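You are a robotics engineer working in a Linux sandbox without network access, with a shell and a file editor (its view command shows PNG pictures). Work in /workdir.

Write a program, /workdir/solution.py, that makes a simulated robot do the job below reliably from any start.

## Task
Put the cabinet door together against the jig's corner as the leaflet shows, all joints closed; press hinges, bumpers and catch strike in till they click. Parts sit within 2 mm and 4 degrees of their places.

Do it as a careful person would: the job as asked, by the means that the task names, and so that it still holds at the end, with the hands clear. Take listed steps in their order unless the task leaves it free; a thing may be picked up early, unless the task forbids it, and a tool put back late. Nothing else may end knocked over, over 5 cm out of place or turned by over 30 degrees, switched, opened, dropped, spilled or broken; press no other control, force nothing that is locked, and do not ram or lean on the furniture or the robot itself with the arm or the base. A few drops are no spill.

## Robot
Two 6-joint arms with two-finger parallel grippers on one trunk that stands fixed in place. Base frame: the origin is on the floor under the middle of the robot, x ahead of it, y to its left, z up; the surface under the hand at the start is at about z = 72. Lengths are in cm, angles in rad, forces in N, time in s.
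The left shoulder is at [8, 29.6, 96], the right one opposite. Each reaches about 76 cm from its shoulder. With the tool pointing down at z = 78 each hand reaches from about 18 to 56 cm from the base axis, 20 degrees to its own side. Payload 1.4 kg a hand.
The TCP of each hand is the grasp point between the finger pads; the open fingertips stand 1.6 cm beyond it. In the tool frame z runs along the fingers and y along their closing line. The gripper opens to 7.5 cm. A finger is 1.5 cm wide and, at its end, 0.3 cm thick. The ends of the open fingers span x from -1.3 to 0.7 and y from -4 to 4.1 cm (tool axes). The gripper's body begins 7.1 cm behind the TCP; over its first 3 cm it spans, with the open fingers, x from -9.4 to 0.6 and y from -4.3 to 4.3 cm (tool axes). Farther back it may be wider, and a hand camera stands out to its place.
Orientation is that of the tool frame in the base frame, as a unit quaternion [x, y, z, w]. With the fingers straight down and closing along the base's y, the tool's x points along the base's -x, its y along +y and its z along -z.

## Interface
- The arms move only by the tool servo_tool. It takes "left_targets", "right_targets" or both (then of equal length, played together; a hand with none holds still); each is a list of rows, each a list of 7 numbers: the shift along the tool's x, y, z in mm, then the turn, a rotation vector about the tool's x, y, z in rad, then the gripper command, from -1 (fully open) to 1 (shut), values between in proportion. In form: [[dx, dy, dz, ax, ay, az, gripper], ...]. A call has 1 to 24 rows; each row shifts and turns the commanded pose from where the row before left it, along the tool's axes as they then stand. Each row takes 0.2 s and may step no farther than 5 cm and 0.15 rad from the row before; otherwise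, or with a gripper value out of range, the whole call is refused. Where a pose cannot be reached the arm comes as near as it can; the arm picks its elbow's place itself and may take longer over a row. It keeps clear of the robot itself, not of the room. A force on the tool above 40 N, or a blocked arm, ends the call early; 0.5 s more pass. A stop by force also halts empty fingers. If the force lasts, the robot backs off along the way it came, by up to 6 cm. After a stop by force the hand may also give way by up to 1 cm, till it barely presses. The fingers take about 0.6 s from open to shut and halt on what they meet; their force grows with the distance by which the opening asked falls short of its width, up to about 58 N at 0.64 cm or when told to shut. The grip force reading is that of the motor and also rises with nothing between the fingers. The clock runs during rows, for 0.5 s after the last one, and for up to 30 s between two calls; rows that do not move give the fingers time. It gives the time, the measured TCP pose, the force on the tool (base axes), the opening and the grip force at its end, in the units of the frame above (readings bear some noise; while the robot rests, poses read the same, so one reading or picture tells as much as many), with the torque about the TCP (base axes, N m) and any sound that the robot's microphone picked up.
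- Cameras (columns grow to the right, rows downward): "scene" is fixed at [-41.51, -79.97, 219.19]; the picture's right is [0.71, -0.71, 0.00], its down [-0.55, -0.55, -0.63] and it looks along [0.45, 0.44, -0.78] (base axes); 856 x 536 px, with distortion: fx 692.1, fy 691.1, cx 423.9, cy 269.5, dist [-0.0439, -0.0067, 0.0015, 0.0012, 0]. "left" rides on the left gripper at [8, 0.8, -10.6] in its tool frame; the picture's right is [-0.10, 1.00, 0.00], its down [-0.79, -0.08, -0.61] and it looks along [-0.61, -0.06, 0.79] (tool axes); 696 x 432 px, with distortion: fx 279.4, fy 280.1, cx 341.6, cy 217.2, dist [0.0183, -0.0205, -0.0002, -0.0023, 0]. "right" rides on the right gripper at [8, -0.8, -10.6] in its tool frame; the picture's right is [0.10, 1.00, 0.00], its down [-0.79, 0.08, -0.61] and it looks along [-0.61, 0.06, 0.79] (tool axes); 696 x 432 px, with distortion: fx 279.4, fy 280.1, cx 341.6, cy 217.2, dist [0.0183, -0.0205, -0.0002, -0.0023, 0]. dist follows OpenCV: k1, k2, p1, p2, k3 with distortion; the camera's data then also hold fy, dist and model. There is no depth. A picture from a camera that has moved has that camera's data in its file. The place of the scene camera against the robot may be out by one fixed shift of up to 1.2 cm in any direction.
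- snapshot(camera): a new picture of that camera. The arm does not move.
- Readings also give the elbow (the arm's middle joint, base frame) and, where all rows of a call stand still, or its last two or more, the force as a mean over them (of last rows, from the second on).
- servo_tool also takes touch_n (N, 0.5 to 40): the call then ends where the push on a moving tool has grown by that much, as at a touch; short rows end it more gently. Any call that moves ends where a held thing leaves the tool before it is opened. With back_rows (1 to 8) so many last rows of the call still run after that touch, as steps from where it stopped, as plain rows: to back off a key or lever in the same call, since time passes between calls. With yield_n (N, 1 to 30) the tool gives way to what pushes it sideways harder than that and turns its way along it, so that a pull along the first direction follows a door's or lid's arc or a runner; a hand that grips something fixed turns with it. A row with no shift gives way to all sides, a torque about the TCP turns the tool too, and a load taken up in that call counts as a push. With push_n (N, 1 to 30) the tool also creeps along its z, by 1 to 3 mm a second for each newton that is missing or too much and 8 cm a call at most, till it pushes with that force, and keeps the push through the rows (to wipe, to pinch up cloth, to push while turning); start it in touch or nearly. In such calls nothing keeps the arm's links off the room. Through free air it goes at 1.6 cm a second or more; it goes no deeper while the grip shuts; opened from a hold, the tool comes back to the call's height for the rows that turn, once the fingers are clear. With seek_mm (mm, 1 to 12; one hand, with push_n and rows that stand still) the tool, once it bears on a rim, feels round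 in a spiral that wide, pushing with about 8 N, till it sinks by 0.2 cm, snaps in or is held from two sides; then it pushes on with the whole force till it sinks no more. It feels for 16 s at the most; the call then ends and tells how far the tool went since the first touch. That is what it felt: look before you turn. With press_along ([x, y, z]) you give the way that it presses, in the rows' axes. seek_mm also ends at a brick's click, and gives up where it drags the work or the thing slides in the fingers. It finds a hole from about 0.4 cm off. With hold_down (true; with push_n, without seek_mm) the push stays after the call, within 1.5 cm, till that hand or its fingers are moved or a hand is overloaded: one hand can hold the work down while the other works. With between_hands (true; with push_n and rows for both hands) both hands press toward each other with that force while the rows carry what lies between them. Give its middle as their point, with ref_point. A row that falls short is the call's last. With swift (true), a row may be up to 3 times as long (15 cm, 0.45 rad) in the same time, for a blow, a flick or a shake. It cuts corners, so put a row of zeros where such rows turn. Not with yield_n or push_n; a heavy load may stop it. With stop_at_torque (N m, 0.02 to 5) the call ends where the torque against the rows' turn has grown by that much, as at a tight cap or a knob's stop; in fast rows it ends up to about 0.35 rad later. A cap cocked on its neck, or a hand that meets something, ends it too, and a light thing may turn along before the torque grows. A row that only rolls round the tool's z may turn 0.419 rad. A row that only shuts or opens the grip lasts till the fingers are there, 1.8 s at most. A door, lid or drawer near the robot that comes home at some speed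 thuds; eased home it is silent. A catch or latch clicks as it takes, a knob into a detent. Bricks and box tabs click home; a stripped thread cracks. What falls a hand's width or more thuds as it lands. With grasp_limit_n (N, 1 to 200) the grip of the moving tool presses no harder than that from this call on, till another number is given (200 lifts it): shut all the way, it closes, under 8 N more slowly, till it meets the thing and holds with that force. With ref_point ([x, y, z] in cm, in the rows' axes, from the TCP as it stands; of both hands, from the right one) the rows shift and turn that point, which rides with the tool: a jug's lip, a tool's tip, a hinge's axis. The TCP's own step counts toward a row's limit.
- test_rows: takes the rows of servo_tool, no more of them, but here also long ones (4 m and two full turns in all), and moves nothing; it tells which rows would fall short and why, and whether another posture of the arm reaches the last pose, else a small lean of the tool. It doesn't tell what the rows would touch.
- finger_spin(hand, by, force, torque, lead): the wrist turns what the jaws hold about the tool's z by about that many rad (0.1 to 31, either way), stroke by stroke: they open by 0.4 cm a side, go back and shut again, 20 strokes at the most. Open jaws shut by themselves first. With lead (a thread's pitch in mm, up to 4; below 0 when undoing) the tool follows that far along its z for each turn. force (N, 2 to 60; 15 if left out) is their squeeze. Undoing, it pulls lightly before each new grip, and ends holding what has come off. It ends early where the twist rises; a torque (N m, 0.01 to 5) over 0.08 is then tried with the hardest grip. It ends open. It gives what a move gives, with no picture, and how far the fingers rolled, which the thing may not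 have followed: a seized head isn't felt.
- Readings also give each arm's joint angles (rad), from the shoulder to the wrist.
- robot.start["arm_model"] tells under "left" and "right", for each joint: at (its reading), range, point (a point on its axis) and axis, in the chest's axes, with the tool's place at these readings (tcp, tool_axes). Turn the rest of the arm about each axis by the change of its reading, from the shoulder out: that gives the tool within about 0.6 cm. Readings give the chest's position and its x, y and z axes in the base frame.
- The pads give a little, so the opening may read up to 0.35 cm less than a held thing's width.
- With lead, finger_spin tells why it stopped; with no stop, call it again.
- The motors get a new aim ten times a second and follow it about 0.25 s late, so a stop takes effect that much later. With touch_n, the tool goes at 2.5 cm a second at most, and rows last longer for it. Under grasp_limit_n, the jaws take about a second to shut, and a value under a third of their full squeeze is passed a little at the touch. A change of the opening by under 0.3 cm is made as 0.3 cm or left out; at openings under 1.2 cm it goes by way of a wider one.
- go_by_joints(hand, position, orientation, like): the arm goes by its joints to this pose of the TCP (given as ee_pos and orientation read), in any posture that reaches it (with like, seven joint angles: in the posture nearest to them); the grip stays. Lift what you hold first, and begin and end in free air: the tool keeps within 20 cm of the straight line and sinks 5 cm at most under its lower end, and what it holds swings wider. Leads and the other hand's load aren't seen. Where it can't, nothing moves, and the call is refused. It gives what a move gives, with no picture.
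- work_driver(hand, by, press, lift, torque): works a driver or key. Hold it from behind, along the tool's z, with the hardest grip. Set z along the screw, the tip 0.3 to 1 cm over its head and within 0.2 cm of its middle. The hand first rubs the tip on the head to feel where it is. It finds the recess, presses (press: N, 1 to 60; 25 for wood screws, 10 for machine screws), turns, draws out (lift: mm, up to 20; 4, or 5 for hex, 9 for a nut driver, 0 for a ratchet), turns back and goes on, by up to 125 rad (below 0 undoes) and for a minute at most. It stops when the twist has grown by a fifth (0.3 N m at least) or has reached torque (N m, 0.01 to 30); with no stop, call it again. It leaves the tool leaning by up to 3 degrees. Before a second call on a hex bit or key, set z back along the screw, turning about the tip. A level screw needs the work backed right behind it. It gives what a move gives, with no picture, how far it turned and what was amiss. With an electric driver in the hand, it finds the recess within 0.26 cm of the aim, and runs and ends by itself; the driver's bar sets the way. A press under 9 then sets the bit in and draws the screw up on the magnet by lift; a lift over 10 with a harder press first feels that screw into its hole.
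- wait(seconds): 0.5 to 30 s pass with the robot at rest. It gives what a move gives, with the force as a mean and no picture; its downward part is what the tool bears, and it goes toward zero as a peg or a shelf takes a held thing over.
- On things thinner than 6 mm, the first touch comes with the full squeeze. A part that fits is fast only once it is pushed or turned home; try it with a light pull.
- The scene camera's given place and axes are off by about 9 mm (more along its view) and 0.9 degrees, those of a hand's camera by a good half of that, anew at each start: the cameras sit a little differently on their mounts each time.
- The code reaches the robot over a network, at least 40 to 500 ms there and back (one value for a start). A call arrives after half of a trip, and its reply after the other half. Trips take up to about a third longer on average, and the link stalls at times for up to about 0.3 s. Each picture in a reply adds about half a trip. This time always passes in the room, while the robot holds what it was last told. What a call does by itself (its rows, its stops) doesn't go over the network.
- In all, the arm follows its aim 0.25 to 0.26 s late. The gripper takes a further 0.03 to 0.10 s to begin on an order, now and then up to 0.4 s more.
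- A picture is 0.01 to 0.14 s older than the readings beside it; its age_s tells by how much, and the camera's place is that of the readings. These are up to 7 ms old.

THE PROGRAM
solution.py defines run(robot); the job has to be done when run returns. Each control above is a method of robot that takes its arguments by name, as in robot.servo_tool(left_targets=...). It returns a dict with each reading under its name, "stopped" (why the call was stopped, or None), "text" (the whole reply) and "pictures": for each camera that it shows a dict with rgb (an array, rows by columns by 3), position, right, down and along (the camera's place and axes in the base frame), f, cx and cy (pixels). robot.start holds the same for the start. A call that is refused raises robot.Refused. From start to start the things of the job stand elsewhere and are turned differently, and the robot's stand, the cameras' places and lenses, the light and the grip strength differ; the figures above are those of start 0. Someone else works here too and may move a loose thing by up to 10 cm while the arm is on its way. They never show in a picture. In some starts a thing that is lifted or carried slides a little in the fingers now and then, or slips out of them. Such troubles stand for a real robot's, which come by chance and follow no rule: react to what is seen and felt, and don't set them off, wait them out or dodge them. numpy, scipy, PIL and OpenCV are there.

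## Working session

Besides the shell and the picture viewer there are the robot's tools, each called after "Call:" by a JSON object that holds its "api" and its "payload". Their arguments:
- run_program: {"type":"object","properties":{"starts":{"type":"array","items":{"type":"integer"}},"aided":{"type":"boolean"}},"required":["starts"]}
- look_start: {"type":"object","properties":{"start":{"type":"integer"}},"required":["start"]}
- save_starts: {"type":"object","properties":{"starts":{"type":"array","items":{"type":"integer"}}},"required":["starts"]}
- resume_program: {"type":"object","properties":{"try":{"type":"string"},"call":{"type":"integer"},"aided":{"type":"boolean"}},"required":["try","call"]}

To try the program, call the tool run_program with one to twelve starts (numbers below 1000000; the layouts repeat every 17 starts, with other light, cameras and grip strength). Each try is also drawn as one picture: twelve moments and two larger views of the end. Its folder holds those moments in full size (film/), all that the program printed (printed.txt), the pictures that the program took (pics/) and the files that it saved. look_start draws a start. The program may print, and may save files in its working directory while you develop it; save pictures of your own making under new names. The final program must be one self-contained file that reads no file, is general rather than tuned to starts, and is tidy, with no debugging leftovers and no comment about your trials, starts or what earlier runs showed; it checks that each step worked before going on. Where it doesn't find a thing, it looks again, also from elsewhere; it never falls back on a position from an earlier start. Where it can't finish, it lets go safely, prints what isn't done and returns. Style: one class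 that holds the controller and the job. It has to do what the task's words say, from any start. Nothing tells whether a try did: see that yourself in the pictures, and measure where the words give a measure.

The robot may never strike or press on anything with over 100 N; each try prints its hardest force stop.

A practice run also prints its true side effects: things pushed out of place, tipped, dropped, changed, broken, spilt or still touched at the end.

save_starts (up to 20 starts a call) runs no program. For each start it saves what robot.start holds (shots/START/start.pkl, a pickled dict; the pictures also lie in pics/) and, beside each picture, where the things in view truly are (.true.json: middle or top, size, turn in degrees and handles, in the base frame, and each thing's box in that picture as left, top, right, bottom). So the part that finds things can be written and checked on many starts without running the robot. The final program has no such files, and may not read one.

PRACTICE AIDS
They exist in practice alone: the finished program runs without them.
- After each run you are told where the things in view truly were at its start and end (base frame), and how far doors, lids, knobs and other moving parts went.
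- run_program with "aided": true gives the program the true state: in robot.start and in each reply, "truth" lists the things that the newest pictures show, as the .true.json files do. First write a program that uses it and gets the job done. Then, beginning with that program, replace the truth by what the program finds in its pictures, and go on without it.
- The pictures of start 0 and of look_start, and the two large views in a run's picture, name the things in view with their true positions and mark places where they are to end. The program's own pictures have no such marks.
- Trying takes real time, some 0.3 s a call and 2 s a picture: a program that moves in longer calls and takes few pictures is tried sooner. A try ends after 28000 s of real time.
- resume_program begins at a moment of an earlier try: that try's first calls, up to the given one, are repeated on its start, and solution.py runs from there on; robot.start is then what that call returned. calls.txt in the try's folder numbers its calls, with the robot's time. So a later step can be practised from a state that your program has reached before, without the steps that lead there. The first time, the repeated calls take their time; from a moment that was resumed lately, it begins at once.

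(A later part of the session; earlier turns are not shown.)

```bash
cd /workdir; ls; ls dev dev/src runs; wc -l dev/src/*; cat dev/build.sh; cat solution.py; cat dev/devrun.py
```

```text
dev
pics
runs
shots
solution.py
start0
v
dev:
G.pkl
__pycache__
an1.py
an2.py
ba0.py
ba1.py
build.sh
bund.pkl
c1.py
c2.py
c3.py
cache
cam.py
core0.py
d2.py
data.py
devbot.py
devrun.py
door.py
door_old.py
e1.pkl
e2.pkl
eq.pkl
ev1.py
ev2.py
f1.py
f2.py
f3.py
fin2.py
fin3.py
finger.py
fingers.pkl
fit0.py
g1.py
g2.py
g3.py
g4.py
g5.py
g6.py
g7.py
h0.pkl
h1.py
jig0.pkl
kin.py
lay.py
m1.py
m2.py
m3.py
m4.py
m5.py
m6.py
m7.py
m8.py
m9.py
o1.txt
o2.txt
proxy.py
src
t1.py
t2.py
t3.py
t4.py
view.py
w1.pkl
w1.txt
w2.pkl
w2.txt
wide.py

dev/src:
00_head.py
10_robot.py
15_parts.py
20_pictures.py
25_fit.py
30_find.py
40_plan.py
50_class.py
60_handle.py
99_run.py

runs:
002_start1
003_start14
005_start14
005_start16
005_start26
006_start1
006_start16
007_start0
007_start1
007_start10
007_start11
007_start2
007_start3
007_start4
007_start5
007_start6
007_start7
007_start8
007_start9
008_start16
009_start13
009_start7
   80 dev/src/00_head.py
  133 dev/src/10_robot.py
   77 dev/src/15_parts.py
  244 dev/src/20_pictures.py
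  118 dev/src/25_fit.py
  160 dev/src/30_find.py
  115 dev/src/40_plan.py
  143 dev/src/50_class.py
  226 dev/src/60_handle.py
    4 dev/src/99_run.py
 1300 total
cat /workdir/dev/src/*.py > /workdir/dev/door.py
import sys; sys.path.insert(0,'/workdir/dev')
from devrun import *
def run(robot):
    rb=Rec(robot);j=DoorJob(rb);j.calibrate();j.survey()
    for t in j.things: print(t.kind.name,t.pose[:3,3])
    j.read(rb.wait(seconds=.5));save(j,'cal')
import os; os.environ['OPENBLAS_NUM_THREADS']='1'
import pickle,time,sys,io,json,zlib
import numpy as np,cv2
cv2.setNumThreads(1)
import door
from door import *
np.set_printoptions(precision=2,suppress=True,linewidth=220)
KINDS={v.name:v for v in vars(door).values() if isinstance(v,SimpleNamespace) and hasattr(v,'pieces')}
class Rec:
    def __init__(s,robot,n=0):
        s._r=robot; s.start=robot.start; s.Refused=robot.Refused; s.n=n; s.log=[]
    def __getattr__(s,name):
        f=getattr(s._r,name)
        def g(**kw):
            r=f(**kw); s.n+=1; s.log.append((s.n,name,kw,{k:v for k,v in r.items() if k!='pictures'})); return r
        return g
class P(pickle.Pickler):
    def persistent_id(s,o):
        if isinstance(o,SimpleNamespace) and hasattr(o,'pieces') and KINDS.get(getattr(o,'name',0)) is o: return o.name
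        if isinstance(o,Rec): return 'robot'
class U(pickle.Unpickler):
    def persistent_load(s,i): return None if i=='robot' else KINDS[i]
def dump(o,f):
    with open(f,'wb') as h: P(h).dump(o)
def undump(f): return U(open(f,'rb')).load()
def save(job,name):
    d=dict(job.__dict__); d['reply']={k:v for k,v in d['reply'].items() if k!='pictures'}
    dump((job.robot.n,d),f'ck_{name}.pkl'); print('CHECKPOINT',name,'call',job.robot.n,'t',job.reply.get('time'))
def restore(path,robot,cls=DoorJob):
    n,d=undump(path); job=cls.__new__(cls); job.__dict__.update(d); job.robot=Rec(robot,n) if robot is not None else None; return job
```

```bash
cd /workdir; cat dev/src/00_head.py dev/src/10_robot.py dev/src/15_parts.py
```

```text
"""Puts the plank door together in its jig and presses its hardware in.

Lengths are in cm. A pose is a 4 x 4 matrix in the base frame; most functions also take stacks of them.
The arms' readings are a few degrees off, so the job begins by calibrating both arms and their cameras
from pictures. Every part is then found in pictures, carried, pushed home and measured again.
"""
import itertools
from types import SimpleNamespace

import cv2
import numpy as np
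from scipy import linalg, ndimage, optimize, sparse
from scipy.sparse.csgraph import connected_components
from scipy.spatial import ConvexHull
from scipy.spatial.transform import Rotation

X, Y, Z = np.eye(3)


# ---------------------------------------------------------------- poses

def pose(shift=(0, 0, 0), turn=(0, 0, 0)):
    """The pose with this position and rotation vector."""
    shift, turn = np.broadcast_arrays(np.asarray(shift, float), np.asarray(turn, float))
    frame = np.zeros(shift.shape[:-1] + (4, 4))
    frame[..., :3, :3] = Rotation.from_rotvec(np.array(turn).reshape(-1, 3)).as_matrix().reshape(shift.shape + (3,))
    frame[..., :3, 3] = shift
    frame[..., 3, 3] = 1
    return frame


def turned(axis, degrees):
    return pose(turn=np.multiply.outer(np.radians(degrees), axis))


def inv(frame):
    back = np.zeros_like(frame)
    back[..., :3, :3] = np.swapaxes(frame[..., :3, :3], -1, -2)
    back[..., :3, 3:] = -back[..., :3, :3] @ frame[..., :3, 3:]
    back[..., 3, 3] = 1
    return back


def apply(frame, points):
    return np.asarray(points) @ np.swapaxes(frame[..., :3, :3], -1, -2) + frame[..., None, :3, 3]


def rotvec(frame):
    return Rotation.from_matrix(frame[..., :3, :3].reshape(-1, 3, 3)).as_rotvec().reshape(frame.shape[:-2] + (3,))


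def nudged(frame, twist):
    """The pose shifted and turned about its own origin, both in base axes."""
    moved = pose(turn=twist[..., 3:]) @ frame
    moved[..., :3, 3] = frame[..., :3, 3] + twist[..., :3]
    return moved


def twist_between(start, end):
    return np.concatenate([end[..., :3, 3] - start[..., :3, 3], rotvec(end @ inv(start))], -1)


def carried(start, end):
    """The matrix that turns a twist about one point into the same twist about another."""
    return np.block([[np.eye(3), np.cross(end - start, np.eye(3))], [np.zeros((3, 3)), np.eye(3)]])


def length(vectors):
    return np.linalg.norm(vectors, axis=-1)


def unit(vectors):
    return vectors / np.maximum(length(vectors), 1e-9)[..., None]


def grid(*axes):
    """All combinations of the given coordinates, one to a row."""
    return np.stack(np.meshgrid(*axes, indexing="ij"), -1).reshape(-1, len(axes)).astype(float)


# ---------------------------------------------------------------- the robot (the right arm mirrors the left)

HANDS = {"left": 1, "right": -1}
LINKS = np.array([[6, 30, 96], [2, 0, 0], [0, 0, 26.4], [24.5, 0, 6], [0, 0, -7.4], [0, 0, 0]])
AXES = np.array([-Z, Y, Y, Y, X, Z])
ZEROS = np.array([0, 0, 1, 1, 1, 0]) * np.pi / 2
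LIMITS = np.array([[-2.583, -1.536, 0.3, -1.536, 0.035, -2.059], [3.019, 2.059, 3.054, 1.536, 3.107, 2.059]])
WRIST = np.array([-4.4, 0, -16.63])
LINK_WEIGHTS = 9.8 * np.array([1.5, 1.0, 0.45, 0.4, 0.7])
DOWN = turned(Y, 180)
FULL_OPENING = 7.5
FRICTION = np.array([3, 6, 5.5, 5, 4.5, 4]) / 1000  # how far each joint trails its command

# A finger's sections: z, the x of its sloping edge, and its thickness. Its straight edge lies at FINGER_FRONT.
FINGER_FRONT = 0.57
FINGER = np.array([[1.6, -0.9, 0.27], [0.9, -1.2, 0.38], [-0.4, -2.3, 0.57], [-1.6, -3.4, 0.86], [-2.4, -4.2, 1.15],
                   [-6.0, -8.4, 2.5], [-7.1, -9.4, 2.6]])
# Straight edges of the fingers' outline as the left camera sees it: the finger's side and two points.
FINGER_EDGES = np.array([
    [-1, 0.609, -2.380, -5.216, 0.603, -0.888, -1.665], [-1, 0.575, -0.625, -0.594, 0.578, -0.273, 1.335],
    [-1, -1.188, 0.000, 0.785, -3.973, -0.163, -2.320], [-1, 0.421, -2.475, -6.256, -1.277, -2.474, -6.257],
    [1, 0.568, 0.874, -1.566, 0.570, 2.175, -4.661], [1, 0.547, 0.292, 1.336, 0.554, 0.602, -0.407],
    [1, -1.033, -0.007, 0.949, -3.364, 0.107, -1.641], [1, 0.387, 2.465, -5.747, 0.389, 2.466, -6.721],
    [1, 0.153, 2.531, -6.939, -0.582, 2.537, -6.935], [1, 0.628, -1.481, -6.440, 0.611, -2.730, -6.430]])

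# Each joint truly stands off its reading by a constant, by its give under load and by its backlash.
JOINT_ERRORS = np.array([[0] * 6, [0, 5e-4, 7e-4, 8e-3, 11e-3, 9e-3], [24e-4, 5e-4, 5e-4, 10e-4, 15e-4, 5e-4]])
JOINT_ERROR_SPREAD = np.array([[1e-4, 0.007, 0.007, 0.035, 0.035, 0.035], [1e-4] * 3 + [1e-3] * 3, [4e-4] * 6])
MOUNT_SPREAD = np.repeat([0.8, 0.012], 3)
VIEW_SPREAD = np.repeat([0.03, 0.0008], 3)


def mirrored(hand, frame):
    flip = np.array([1, HANDS[hand], 1, 1])
    return frame * flip * flip[:, None]


def aimed(x, y, z, yaw=0, pitch=0, lean=0):
    """A tool pose: fingers down, then leant to the left, pitched outward and turned about the vertical."""
    return pose([x, y, z]) @ turned(Z, yaw) @ turned(Y, -pitch) @ turned(X, lean) @ DOWN


def drawn_mount(hand):
    """The camera's pose in the tool frame by the robot's data."""
    side = HANDS[hand]
    right, along = np.array([-0.0975 * side, 0.9952, 0]), np.array([-0.6083, -0.0596 * side, 0.7915])
    axes = np.column_stack([right, np.cross(along, right), along])
    return pose([8, 0.8 * side, -10.6], Rotation.from_matrix(axes).as_rotvec())


def forward(hand, joints):
    """The frames of the six joints and of the tool."""
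    frame, frames = np.eye(4), []
    for i in range(6):
        frame = frame @ pose(LINKS[i], np.multiply.outer(joints[..., i] - ZEROS[i], AXES[i]))
        frames.append(frame)
    frames.append(frame @ DOWN @ pose(-WRIST))
    return mirrored(hand, np.stack(frames, -3))


def inverse(hand, tool):
    """The joint angles for a tool pose, elbow up. Out of reach, the elbow's angle falls outside its limits."""
    link = mirrored(hand, tool) @ pose(WRIST) @ DOWN
    x, y, z = np.moveaxis(link[..., :3, 3] - LINKS[0], -1, 0)
    swing = -np.arctan2(y, x)
    wrist = pose(turn=np.multiply.outer(swing, Z)) @ link
    pitch = np.arctan2(wrist[..., 0, 2], wrist[..., 2, 2])
    out = np.hypot(x, y) - LINKS[1, 0] - LINKS[4, 2] * np.sin(pitch)
    up = z - LINKS[4, 2] * np.cos(pitch)
    upper, fore = length(LINKS[2]), length(LINKS[3])
    bend = np.arccos(np.clip((out ** 2 + up ** 2 - upper ** 2 - fore ** 2) / (2 * upper * fore), -1, 1))
    lift = np.arctan2(out, up) - np.arctan2(fore * np.sin(bend), upper + fore * np.cos(bend))
    elbow = bend + np.arctan2(LINKS[3, 2], LINKS[3, 0])
    side = np.pi / 2 - np.arcsin(np.clip(wrist[..., 1, 2], -1, 1))
    roll = np.arctan2(wrist[..., 1, 0], wrist[..., 1, 1])
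    return np.stack([swing, lift, elbow, pitch + np.pi - lift - elbow, side, roll], -1)


def slack(joints):
    """How far the joint nearest to a limit is from it."""
    return np.minimum(joints - LIMITS[0], LIMITS[1] - joints).min(-1)


def jacobian(hand, frames, point):
    """For each joint, the twist that it gives to a point riding with the tool."""
    axes = HANDS[hand] * np.einsum("...jik,jk->...ji", frames[..., :6, :3, :3], AXES * [1, HANDS[hand], 1])
    return np.concatenate([np.cross(axes, point[..., None, :] - frames[..., :6, :3, 3]), axes], -1)


def error_terms(hand, joints, drift):
    """What JOINT_ERRORS are multiplied by; drift is the way that each joint last moved."""
    frames = forward(hand, joints)
    origins = frames[..., :3, 3]
    centres = [(origins[..., i, :] + origins[..., i + 1, :]) / 2 for i in range(1, 5)]
    centres.append(apply(frames[..., 6, :, :], [[WRIST[0], 0, -10]])[..., 0, :])
    torque = -sum(weight / 100 * jacobian(hand, frames, centre)[..., 2] * (np.arange(6) <= i + 1)
                  for i, (weight, centre) in enumerate(zip(LINK_WEIGHTS, centres)))
    return np.stack([np.ones_like(torque), torque, np.clip(torque / 0.05 - drift, -1, 1)], -2)


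def finger_points(opening, sections=FINGER, across=(0, 1)):
    """Points on the outer and inner faces of both fingers, in the tool frame."""
    points = np.array([[FINGER_FRONT + (back - FINGER_FRONT) * part, opening / 2 + layer * thickness * (1 - part / 2), z]
                       for z, back, thickness in sections for part in across for layer in (0, 1)])
    return np.stack([points, points * [1, -1, 1]])


def true_joints(arm, tools):
    return inverse(arm.hand, inv(pose(arm.state[24:27], arm.state[27:30])) @ tools)


def eased(count):
    parts = np.linspace(0, 1, count + 1)
    return 0.4 * parts + 0.6 * parts ** 2 * (3 - 2 * parts)


def between(arm, start, end, parts):
    """Poses on the straight line between two, turning as the joints would."""
    parts, base = parts[:, None], pose(arm.state[24:27], arm.state[27:30])
    path = base @ forward(arm.hand, true_joints(arm, start) * (1 - parts) + true_joints(arm, end) * parts)[:, -1]
    path[:, :3, 3] = start[:3, 3] * (1 - parts) + end[:3, 3] * parts
    return path


def reachable_steps(start, path):
    """The path with its first poses drawn toward the start, so that no step is longer than a row may be."""
    path = path.copy()
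    for i, goal in enumerate(path):
        step = twist_between(start, goal)
        start = path[i] = nudged(start, step / max(1, length(step[:3]) / 4.9, length(step[3:]) / 0.148))
    return path


# ---------------------------------------------------------------- the parts
# The jig's frame is the world: its origin is the inner corner on the plate, x runs to the far fence, y to the left one.

BENCH = -0.6
TABLE, WOOD, WHITE, PLATE, METAL, RUBBER = range(6)


def box(x, y, z, bevel=0.0):
    cuts = (1 - np.eye(3)) * bevel if bevel else np.zeros((1, 3))
    return np.concatenate([grid(*([low + cut, high - cut] for (low, high), cut in zip((x, y, z), row))) for row in cuts])


def lathe(profile, x=0.0, y=0.0, sides=16):
    """Points round an upright axis; the profile lists radii and heights."""
    angles = np.arange(sides) * 2 * np.pi / sides
    return np.array([[x + r * np.cos(angle), y - r * np.sin(angle), z] for r, z in profile for angle in angles])


def rim(corners, closed=True, spacing=0.45, trim=0.25):
    """Points and directions along a polygon's sides. Seen from above, the light face lies to their left."""
    corners, rows = np.asarray(corners, float), []
    for start, end in zip(corners[:None if closed else -1], np.roll(corners, -1, 0)):
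        span = length(end - start)
        places = np.linspace(trim, span - trim, int(span / spacing) + 1) if span > 3 * trim else [span / 2]
        rows += [[start + (end - start) * place / span, (end - start) / span] for place in places]
    return np.array(rows)


def top_rim(piece):
    (x0, y0, _), (x1, y1, z) = piece.min(0), piece.max(0)
    return rim([[x0, y0, z], [x1, y0, z], [x1, y1, z], [x0, y1, z]])


def shape(name, colour, pieces, rests=(0,), rims=None, turns=1, **more):
    """A kind of thing: convex pieces, the tilts about its y at which it rests, and the turns that leave it the same."""
    points = np.concatenate(pieces)
    rests = np.array([pose(-apply(tilt, points)[:, 2].min() * Z) @ tilt for tilt in turned(Y, rests)])
    faces = [np.unique(ConvexHull(piece).equations.round(5), axis=0) for piece in pieces]
    return SimpleNamespace(name=name, colour=colour, pieces=pieces, faces=faces, points=points, rests=rests, rims=rims,
                           turns=turned(Z, np.arange(turns) * 360 / turns), **more)


def board(name, colour, size, holes=(), groove=None, tongues=()):
    """A flat part with holes (x, y, radius) in its top. Its marks are spots that look darker than those beside them."""
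    half = np.array(size) / 2
    body = box(*np.column_stack([-half, half]))
    rims = [top_rim(body)] + [rim(lathe([(r, half[2])], x, y, 24 if r > 1 else 8)) for x, y, r in holes]
    marks = [[[x, y, half[2]], (r + 0.5) * X, Z] for x, y, r in holes]
    if groove is not None:
        along = np.cross(groove, Z) * half
        marks += [[groove * half + along * part + 0.1 * Z, 0.58 * Z, groove] for part in (-0.7, -0.35, 0, 0.35, 0.7)]
    return shape(name, colour, [body, *tongues], rims=np.concatenate(rims), turns=1 if marks else 2, half=half,
                 marks=np.array(marks))


HINGE_STILE = board("hinge stile", WOOD, (5.5, 28, 1.9), groove=-X,
                    holes=[hole for y in (-8, 8) for hole in ((0.5, y, 1.75), (-0.45, y - 2.35, 0.4), (-0.45, y + 2.35, 0.4))])
CATCH_STILE = board("catch stile", WOOD, (5.5, 28, 1.9), groove=X, holes=[(-1, y, 0.41) for y in (-11.5, 0, 11.5)])
RAIL = board("rail", WOOD, (12, 5, 1.9), groove=-Y, tongues=[box((-6.7, 6.7), (-1.75, 2.5), (-0.3, 0.3))])
PLANK = board("plank", WHITE, (4.4, 19.4, 0.6))
BLOCK = board("block", WOOD, (2.5, 13, 1.5))
HINGE = shape("hinge", METAL, rests=(0, -105), pieces=[
    lathe([(1.53, -1.2), (1.73, -0.95), (1.73, 0)]), lathe([(1.88, 0), (1.88, 0.1)]), box((-1.9, 0.3), (-3.1, 3.1), (0, 0.1)),
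    *(lathe([(0.28, -1), (0.39, -0.8), (0.39, 0)], -0.95, y, 8) for y in (-2.35, 2.35)),
    box((0.27, 0.95), (-0.64, 0.64), (0, 2)), box((-0.1, 1.3), (-0.85, 0.85), (1.5, 6.6), 0.12)])
BUMPER = shape("bumper", RUBBER, rests=(-90, 0, 180), turns=24, pieces=[
    lathe([(0.7, 0), (0.7, 0.85), (0.5, 1.1)]), lathe([(0.3, -0.9), (0.4, -0.75), (0.4, 0)])])
STRIKE = shape("catch strike", METAL, rests=(0, -90, 180), turns=24, pieces=[
    lathe([(0.9, 0), (0.9, 0.93), (0.84, 1)]), lathe([(0.32, -0.8), (0.4, -0.68), (0.4, 0)])])
STRIPS = [box((-16.72, -6.3), (y - 0.6, y + 0.6), (0, 0.62)) for y in (-9, -19)]
FENCES = [box((0, 1.5), (-30.5, 1.5), (0, 1.2)), box((-26.5, 0), (0, 1.5), (0, 1.2))]
JIG = shape("jig", PLATE, [box((-26.5, 1.5), (-30.5, 1.5), (BENCH, 0)), *STRIPS, *FENCES], rims=np.concatenate(
    [*map(top_rim, STRIPS), rim([[-0.5, -30.5, 0], [-26.5, -30.5, 0], [-26.5, -0.5, 0]], False),
     rim([[0.07, -0.5, 0], [0.07, -29.5, 0]], False)]))
LEAN = np.array([0.47, 0, 0.883])
LEAFLET = shape("leaflet", WHITE, [grid(np.linspace(-21, 21, 9), np.linspace(0, 30, 7), [0, 0.3]) @ [Y, LEAN, X]],
                rims=rim([21 * Y + 14 * LEAN, 21 * Y, -21 * Y, -21 * Y + 14 * LEAN], False))
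```

```bash
cd /workdir; cat dev/src/20_pictures.py dev/src/25_fit.py
```

```text
# ---------------------------------------------------------------- pictures

BENCH_TONE = np.float32([55, 100, 128])
# By material: how its tones step at its outline, from outside to inside.
TINTS = {WOOD: [2, 0, 0], WHITE: [1, 0.5, 0], PLATE: [2, 0, 0], METAL: [0, 1, 0], RUBBER: [-0.3, 1, 0]}


def pixels(view, local):
    """Where points given in the camera's frame appear in its picture."""
    depth = np.maximum(local[..., 2], 0.5)
    x, y = local[..., 0] / depth, local[..., 1] / depth
    k1, k2, p1, p2 = view.distortion[:4].tolist()
    r = np.minimum(x * x + y * y, 3.2)
    gain = 1 + r * (k1 + r * k2)
    (fx, _, cx), (_, fy, cy) = view.lens[:2].tolist()
    return np.stack([fx * (x * gain + 2 * p1 * x * y + p2 * (r + 2 * x * x)) + cx,
                     fy * (y * gain + p1 * (r + 2 * y * y) + 2 * p2 * x * y) + cy], -1).astype(np.float32)


def sample(image, spots, mode=cv2.INTER_LINEAR):
    """The image's values at these pixel positions; zero outside it."""
    flat = spots.reshape(-1, 2).astype(np.float32)
    padded = np.concatenate([flat, np.zeros((1024 - len(flat) % 1024, 2), np.float32)]).reshape(-1, 1024, 2)
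    values = cv2.remap(image, padded, None, mode).reshape(-1, *image.shape[2:])[:len(flat)]
    return values.reshape(spots.shape[:-1] + image.shape[2:])


def project(view, points):
    """Pixels of base-frame points, and which of them the picture shows clear of the gripper."""
    back = inv(view.pose).astype(points.dtype)
    local = points @ back[:3, :3].T + back[:3, 3]
    spots = pixels(view, local)
    return spots, (local[..., 2] > 1) & (sample(view.clear, spots, cv2.INTER_NEAREST) > 0)


def rays(view, spots):
    """Directions of these pixels in the camera's frame, at unit depth."""
    flat = cv2.undistortPointsIter(np.asarray(spots, float).reshape(-1, 1, 2), view.lens, view.distortion, None, None,
                                   (cv2.TERM_CRITERIA_COUNT, 20, 0)).reshape(-1, 2)
    return np.column_stack([flat, np.ones(len(flat))])


def paint(image, view, pieces, value, margin=0):
    """Fills in the outlines of convex pieces given in the camera's frame."""
    for piece in pieces:
        outline = cv2.convexHull(np.round(pixels(view, piece) * 8).astype(np.int32))
        cv2.fillConvexPoly(image, outline, value, shift=3)
        if margin:
            cv2.polylines(image, [outline], True, value, 2 * margin, shift=3)
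    return image


def clear_of_gripper(view, mount):
    """The mask of pixels that show neither the camera's own gripper nor the lens's rim."""
    rows, columns = view.rgb.shape[:2]
    mask = np.zeros((rows, columns), np.uint8)
    cv2.circle(mask, (columns // 2, rows // 2), int(1.3 * view.lens[0, 0]), 1, -1)
    mask[:2], mask[-2:], mask[:, :2], mask[:, -2:] = 0, 0, 0, 0
    pieces = [side for i in range(len(FINGER) - 1) for side in finger_points(view.opening, FINGER[i:i + 2])]
    pieces.append(grid([-9.4, 0.8], [-4.6, 4.6], [-9, -6.3]))
    return paint(mask, view, [apply(inv(mount), piece) for piece in pieces], 0, margin=3)


def log_tones(rgb):
    """Brightness, blueness and greenness, as logarithms: a shadow changes the first one alone."""
    logs = np.log(rgb.astype(np.float32) + 6)
    return logs @ np.array([[1 / 3, -1, -0.5], [1 / 3, 0, 1], [1 / 3, 1, -0.5]], np.float32)


def bench_tone(views, points):
    """The log_tones of the bench top, the brownest thing among these points, as one camera sees it."""
    sights = [(view, *project(view, points)) for view in views]
    tones = log_tones(np.concatenate([sample(cv2.blur(view.rgb, (3, 3)), spots[seen]) for view, spots, seen in sights]))
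    brown = np.abs(tones[:, 1] - np.percentile(tones[:, 1], 12)) < 0.06
    return np.median(tones[brown], 0)


def toned(rgb, bench):
    """The picture in brightness, blueness and greenness, scaled so that the bench top reads BENCH_TONE."""
    tones = log_tones(cv2.GaussianBlur(rgb.astype(np.float32), (0, 0), 0.6)) - bench
    tones[..., 0] = np.exp(tones[..., 0]) - 1
    return np.clip(BENCH_TONE + 0.5 + tones * np.float32([BENCH_TONE[0], 100, 100]), 0, 255).astype(np.uint8)


def likeness(tones, colour):
    """From 0 to 1, how much these tones look like that material."""
    light, blue, green = np.moveaxis(tones.astype(np.float32) - BENCH_TONE, -1, 0)

    def above(values, low, high):
        return np.clip((values - low) / (high - low), 0, 1)

    if colour == TABLE:
        return above(blue, 30, 15) * above(green, -11, -6)
    if colour == WOOD:
        return above(light + blue, -10, 90) * above(blue, 48, 36)
    if colour == WHITE:
        return above(light, 5, 50) * above(blue, 30, 45)
    if colour == PLATE:
        return above(green, -4, -10) * above(light, 10, -15)
    if colour == METAL:
        return above(blue - 22 * above(light, 5, -25), 25, 45)
    return above(blue, 45, 70) * above(light, 10, -10)


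def plane(low, high, step, z):
    """A level grid of points, x along the rows and y along the columns."""
    xs, ys = np.arange(low[0], high[0], step), np.arange(low[1], high[1], step)
    return grid(xs, ys, [z]).astype(np.float32).reshape(len(xs), len(ys), 3)


# ---------------------------------------------------------------- calibration

def outline_distance(rgb):
    """Signed distance in pixels to the outline of the dark gripper before a light wall, at threefold size."""
    grey = cv2.resize(rgb.mean(2, dtype=np.float32), None, fx=3, fy=3, interpolation=cv2.INTER_CUBIC)
    split = cv2.threshold(rgb.mean(2).astype(np.uint8), 0, 1, cv2.THRESH_OTSU)[0]
    low, high = (cv2.blur(spread(grey, np.ones((25, 25))), (9, 9)) for spread in (cv2.erode, cv2.dilate))
    dark = grey < np.where((low < split) & (high > split) & (high - low > 70), (low + high) / 2, split)
    outlines = cv2.findContours(dark.astype(np.uint8), cv2.RETR_EXTERNAL, cv2.CHAIN_APPROX_NONE)[0]
    inside = cv2.drawContours(np.zeros(dark.shape, np.uint8), [max(outlines, key=cv2.contourArea)], -1, 1, -1)
    distance = cv2.distanceTransform(1 - inside, cv2.DIST_L2, 5) - cv2.distanceTransform(inside, cv2.DIST_L2, 5)
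    return cv2.GaussianBlur(distance + inside - np.float32(0.5), (0, 0), 1.2) / 3


def mount_from_fingers(hand, views):
    """The twist from the drawn to the true camera mount by the fingers' outline, and the misfit in pixels."""
    maps = [outline_distance(view.rgb) for view in views]
    along = np.linspace(0, 1, 7)[:, None, None]
    edges = FINGER_EDGES[:, 1:4] * (1 - along) + FINGER_EDGES[:, 4:] * along

    def misfit(scaled):
        back, parts = inv(nudged(drawn_mount(hand), scaled * MOUNT_SPREAD)), []
        for view, distance in zip(views, maps):
            points = (edges + FINGER_EDGES[:, :1] * view.opening / 2 * Y).reshape(-1, 3) * [1, HANDS[hand], 1]
            spots = pixels(view, apply(back, points)) * 3 + 1
            parts.append(ndimage.map_coordinates(distance, spots.T[::-1], order=1, mode="nearest"))
        return np.concatenate(parts + [0.3 * scaled])

    def slopes(scaled):
        return optimize.approx_fprime(scaled, misfit, 0.01)

    fit = optimize.least_squares(misfit, np.zeros(6), slopes, loss="soft_l1", f_scale=0.5)
    return fit.x * MOUNT_SPREAD, np.percentile(np.abs(fit.fun), 80)


def matched_features(views, level):
    """Features of the bench in all views: the view and the ray of each, and the pairs that look alike."""
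    sift = cv2.SIFT_create(contrastThreshold=0.015, edgeThreshold=6, enable_precise_upscale=True)
    found = []
    for view in views:
        y = view.pose[1, 3]
        points = plane([14, y - 33], [76, y + 33], 0.12, level)
        spots, seen = project(view, points)
        flat = sample(cv2.cvtColor(view.rgb, cv2.COLOR_RGB2GRAY), spots, cv2.INTER_CUBIC)
        keys = sift.detect(flat, cv2.erode(seen.astype(np.uint8), np.ones((11, 11))))
        keys = [cv2.KeyPoint(*key.pt, key.size, 0, key.response, key.octave)
                for key in {key.pt: key for key in keys if key.size < 12}.values()]
        looks = sift.compute(flat, keys)[1]
        at = np.array([key.pt for key in keys])
        places = points[0, 0] + np.column_stack([at[:, ::-1] * 0.12, np.zeros(len(at))])
        found.append((places, rays(view, project(view, places)[0]), np.sqrt(looks / looks.sum(1, keepdims=True))))
    first = np.cumsum([0] + [len(places) for places, _, _ in found])
    pairs = []
    for (i, a), (j, b) in itertools.combinations(enumerate(found), 2):
        alike = (a[2] @ b[2].T) * (length(a[0][:, None] - b[0]) < 8)
        rows, best = np.arange(len(alike)), alike.argmax(1)
        second, top = np.partition(alike, -2)[:, -2:].T
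        good = (alike.argmax(0)[best] == rows) & (top > 0.9) & (1 - top < 0.55 * (1 - second))
        if good.sum() >= 8:
            pairs.append(np.column_stack([first[i] + rows[good], first[j] + best[good]]))
    owners = np.repeat(np.arange(len(views)), np.diff(first))
    return owners, np.concatenate([ray for _, ray, _ in found]), np.concatenate(pairs)


def true_frames(hand, state, joints, terms):
    """The frames of forward by a calibration state: the joints' errors, the camera mount's, then the robot's pose."""
    return pose(state[24:27], state[27:30]) @ forward(hand, joints + (terms * state[:18].reshape(3, 6)).sum(-2))


def modelled_cameras(views, state):
    """Camera poses and their derivatives by the state, which goes on with a small twist for each view."""
    hand, terms = views[0].hand, np.array([view.terms for view in views])
    frames = true_frames(hand, state, np.array([view.joints for view in views]), terms)
    cameras = frames[:, -1] @ nudged(drawn_mount(hand), state[18:24])
    by_joints = np.tile(jacobian(hand, frames, cameras[:, :3, 3]).transpose(0, 2, 1), 3) * terms.reshape(-1, 1, 18)
    by_base = [carried(state[24:27], camera[:3, 3]) for camera in cameras]
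    slopes = np.concatenate([by_joints, np.kron(np.eye(2), frames[:, -1, :3, :3]), by_base], 2).reshape(-1, 30)
    return nudged(cameras, state[30:].reshape(-1, 6)), np.hstack([slopes, np.eye(len(slopes))])


def adjust_bundle(views, state, prior, spread, sightings, level, level_spread, scales):
    """Fits the state and the landmarks to sightings (view, landmark, ray).

    Returns them, the state's information matrix and each sighting's misfit in pixels.
    """
    owners, marks, directions = sightings
    count, rows, focal = marks.max() + 1, np.arange(len(marks) + 1), views[0].lens[0, 0]
    cameras = modelled_cameras(views, state)[0][owners]
    sight = np.einsum("nij,nj->ni", cameras[:, :3, :3], directions)
    hits = cameras[:, :3, 3] + sight * ((level - cameras[:, 2, 3]) / sight[:, 2])[:, None]
    points = np.column_stack([np.bincount(marks, column) / np.bincount(marks) for column in hits.T])
    for scale in scales:
        cameras, slopes = modelled_cameras(views, state)
        turn, reach = cameras[owners, :3, :3], points[marks] - cameras[owners, :3, 3]
        local = np.einsum("nji,nj->ni", turn, reach)
        image = local[:, :2] / local[:, 2:]
        error = (directions[:, :2] - image) * focal
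        weight = 2 / scale / np.sqrt(1 + (length(error) / scale) ** 2)
        by_point = (np.eye(3)[:2] - image[:, :, None] * Z) @ turn.transpose(0, 2, 1)
        by_point *= (weight * focal / local[:, 2])[:, None, None]
        by_camera = np.concatenate([-by_point, np.cross(by_point, reach[:, None])], 2)
        blocks = np.tile(np.diag([0.01, 0.01, level_spread ** -2]), (count, 1, 1))
        np.add.at(blocks, marks, by_point.transpose(0, 2, 1) @ by_point)
        undo = sparse.bsr_matrix((np.linalg.inv(blocks), np.arange(count), np.arange(count + 1)))
        by_point = sparse.bsr_matrix((by_point, marks, rows))
        by_camera = sparse.bsr_matrix((by_camera, owners, rows), (2 * len(marks), 6 * len(views)))
        pull, mixed = (error * weight[:, None]).ravel(), by_camera.T @ by_point
        point_pull = by_point.T @ pull + np.outer(level - points[:, 2], Z).ravel() / level_spread ** 2
        normal = slopes.T @ (by_camera.T @ by_camera - mixed @ undo @ mixed.T).toarray() @ slopes
        drive = slopes.T @ (by_camera.T @ pull - mixed @ (undo @ point_pull))
        normal += np.diag(spread ** -2)
        step = np.linalg.solve(normal, drive + (prior - state) / spread ** 2)
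        state = state + step
        points += (undo @ (point_pull - mixed.T @ (slopes @ step))).reshape(-1, 3)
    return state, points, normal, length(error)


def calibration(views, mount, level):
    """The state of modelled_cameras that explains how the bench looks in one arm's views, and its information matrix."""
    prior = np.r_[JOINT_ERRORS.ravel(), mount, np.zeros(6 + 6 * len(views))]
    spread = np.r_[JOINT_ERROR_SPREAD.ravel(), np.repeat([0.015, 0.0007, 1e-5, 1e-6], 3), np.tile(VIEW_SPREAD, len(views))]
    owners, directions, pairs = matched_features(views, level)
    ends = pairs.ravel()
    sightings = owners[ends], np.arange(len(ends)) // 2, directions[ends]
    state, points, _, misfit = adjust_bundle(views, prior, prior, spread, sightings, level, 1.0, np.geomspace(60, 3, 9))
    pairs = pairs[(misfit.reshape(-1, 2).max(1) < 2.5) & (np.abs(points[:, 2] - level) < 3)]
    tracks = connected_components(sparse.coo_matrix((np.ones(len(pairs)), pairs.T), (len(owners),) * 2), False)[1]
    sizes, seen_from = np.bincount(tracks), np.bincount(np.unique(np.column_stack([tracks, owners]), axis=0)[:, 0])
    keep = ((sizes >= 3) & (sizes == seen_from))[tracks]
    sightings = owners[keep], np.unique(tracks[keep], return_inverse=True)[1], directions[keep]
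    scales = np.r_[np.geomspace(4, 0.6, 6), [0.6] * 5]
    state, _, information, _ = adjust_bundle(views, state, prior, spread, sightings, level, 100.0, scales)
    information[24:30] = information[:, 24:30] = 0
    return state, information
# ---------------------------------------------------------------- fitting a part's edges to pictures

def silhouette(view, pieces, local):
    """Points and directions, in the part's frame, along the outline of its convex pieces at this pose."""
    flats = [pixels(view, apply(local, piece)) for piece in pieces]
    hulls = [cv2.convexHull(flat, clockwise=True, returnPoints=False)[:, 0] for flat in flats]
    rows = []
    for i, (piece, flat, hull) in enumerate(zip(pieces, flats, hulls)):
        ring = np.append(hull, hull[0])
        travelled = np.r_[0, np.cumsum(length(np.diff(flat[ring], axis=0)))]
        marks = np.arange(1, travelled[-1], max(3, travelled[-1] / 60))
        side = np.searchsorted(travelled, marks) - 1
        direction = np.diff(piece[ring], axis=0)[side]
        points = piece[ring[side]] + direction * ((marks - travelled[side]) / np.diff(travelled)[side])[:, None]
        spots, outside = pixels(view, apply(local, points)), np.ones(len(points), bool)
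        for j, other in enumerate(hulls):
            if j != i:
                corners = flats[j][other]
                inward = unit(np.roll(corners, -1, 0) - corners)[:, ::-1] * [1, -1]
                outside &= ((spots[:, None] - corners) * inward).sum(2).min(1) < -1
        rows.append(np.stack([points, unit(direction)], 1)[outside])
    return np.concatenate(rows)


def edge_matches(view, kind, frame, reach):
    """Looks across each visible edge of the model, this many cm either way, for steps in the picture's tones.

    Returns the edges' points, pixels and outward normals, and for each its steps' offsets and strengths.
    """
    local = inv(view.pose) @ frame
    edges = silhouette(view, kind.pieces, local) if kind.rims is None else kind.rims
    edges = edges[project(view, apply(frame, edges[:, 0]))[1]]
    spots = pixels(view, apply(local, edges[:, 0]))
    along = unit(pixels(view, apply(local, edges[:, 0] + 0.05 * edges[:, 1])) - spots)
    normals = along[:, ::-1] * [-1, 1]
    span = np.clip(reach * view.lens[0, 0] / length(local[:3, 3]), 3, 24)
    offsets = np.arange(-round(span) - 1, round(span) + 1.1, 0.5)
    lines = spots[:, None] + normals[:, None] * offsets[:, None]
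    profile = np.mean([sample(view.tones, lines + along[:, None] * k) for k in (-1.2, 0, 1.2)], 0, np.float32)
    steps = (profile[:, :-3] - profile[:, 3:]) / 1.5
    slope = np.maximum(steps @ TINTS[kind.colour], 0.4 * length(steps))
    before, peak, after = slope[:, :-2], slope[:, 1:-1], slope[:, 2:]
    strength = peak ** 3 / (peak ** 3 + 8 ** 3) * (peak >= before) * (peak > after)
    strength *= sample(view.clear, lines[:, 2:-3], cv2.INTER_NEAREST)
    if kind.rims is not None:
        strength[:, 1:] *= np.cumprod(1 - 0.6 * strength, 1)[:, :-1]
    found = offsets[2:-3] + 0.25 + 0.25 * np.clip((after - before) / (2 * peak - before - after + 1e-6), -1, 1)
    return edges[:, 0], spots, normals, found, strength


def edge_equations(view, frame, matches, blur):
    """Normal equations for the twist that takes the frame's edges to their matches, and which are there already."""
    points, spots, normals, found, strength = matches
    points = apply(frame, points)
    local = apply(inv(view.pose), points)
    scale = view.lens[0, 0] / length(local)[:, None]
    gaps = found - ((pixels(view, local) - spots) * normals).sum(1, keepdims=True)
    likely = strength * np.exp(-0.5 * (gaps / np.maximum(blur * scale, 0.8)) ** 2)
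    weight = likely.sum(1) / (likely.sum(1) + 0.1) / (1 + (0.06 * scale[:, 0]) ** 2)
    error = (likely * gaps).sum(1) / (likely.sum(1) + 1e-9)
    across = np.column_stack([normals, -(normals * local[:, :2]).sum(1) / local[:, 2]]) @ view.pose[:3, :3].T
    rows = np.column_stack([across, np.cross(points - frame[:3, 3], across)]) * view.lens[0, 0] / local[:, 2:]
    hits = np.minimum(2 * (strength * (np.abs(gaps) < np.maximum(1.2, 0.07 * scale))).sum(1), 1)
    return rows.T * weight @ rows, rows.T @ (weight * error), hits


def stages(reach):
    """How far edges are looked for, and how widely their matches are then weighed, from coarse to fine."""
    return (reach, np.array([0.6, 0.4, 0.25]) * reach), (reach / 2, np.array([0.15, 0.08, 0.05]) * reach), (0.15, [0.02] * 2)


def fit_edges(kind, guess, views, freedom, reach=0.6):
    """The pose near the guess at which the model's edges lie on the pictures', and the share of them that do.

    The rows of freedom are the twists by which the guess may be off.
    """
    state = np.zeros(len(freedom))
    for span, blurs in stages(reach):
        matches = [edge_matches(view, kind, nudged(guess, state @ freedom), span) for view in views]
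        for blur in blurs:
            frame = nudged(guess, state @ freedom)
            normal, drive, hits = zip(*(edge_equations(view, frame, *pair, blur) for view, *pair in zip(views, matches)))
            normal = freedom @ sum(normal) @ freedom.T + np.eye(len(state))
            state = state + np.linalg.solve(normal, freedom @ sum(drive) - state)
    return nudged(guess, state @ freedom), np.concatenate([*hits, np.zeros(5)]).mean()


def best_fit(kind, guesses, views, freedom, reach):
    return max((fit_edges(kind, guess, views, freedom, reach) for guess in guesses), key=lambda fit: fit[1])


def loose(shift, height, tilt, yaw):
    """How far a pose may be off: level shift and height in cm, tilt and yaw in degrees."""
    return np.diag([shift, shift, height, *np.radians([tilt, tilt, yaw])])


def registration(views, prior, information, things):
    """The calibration state that also puts the edges of things (kind, pose, freedom) where the views show them."""
    ends = np.cumsum([len(prior)] + [len(freedom) for _, _, freedom in things])
    information = linalg.block_diag(information, np.eye(ends[-1] - ends[0]))
    state = prior = np.r_[prior, np.zeros(ends[-1] - ends[0])]
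    columns = np.eye(len(state))
    for span, blurs in stages(0.5):
        matches = {}
        for blur in blurs:
            cameras, slopes = modelled_cameras(views, state[:ends[0]])
            normal, drive = information.copy(), information @ (prior - state)
            for (i, view), (j, (kind, guess, freedom)) in itertools.product(enumerate(views), enumerate(things)):
                own = freedom.T @ columns[ends[j]:ends[j + 1]]
                view.pose, frame = cameras[i], nudged(guess, own @ state)
                if (i, j) not in matches:
                    matches[i, j] = edge_matches(view, kind, frame, span)
                square, pull, _ = edge_equations(view, frame, matches[i, j], blur)
                rows = own - carried(view.pose[:3, 3], frame[:3, 3]) @ slopes[6 * i:6 * i + 6] @ columns[:ends[0]]
                normal += rows.T @ square @ rows
                drive += rows.T @ pull
            state = state + np.linalg.solve(normal, drive)
    return state[:ends[0]]
```

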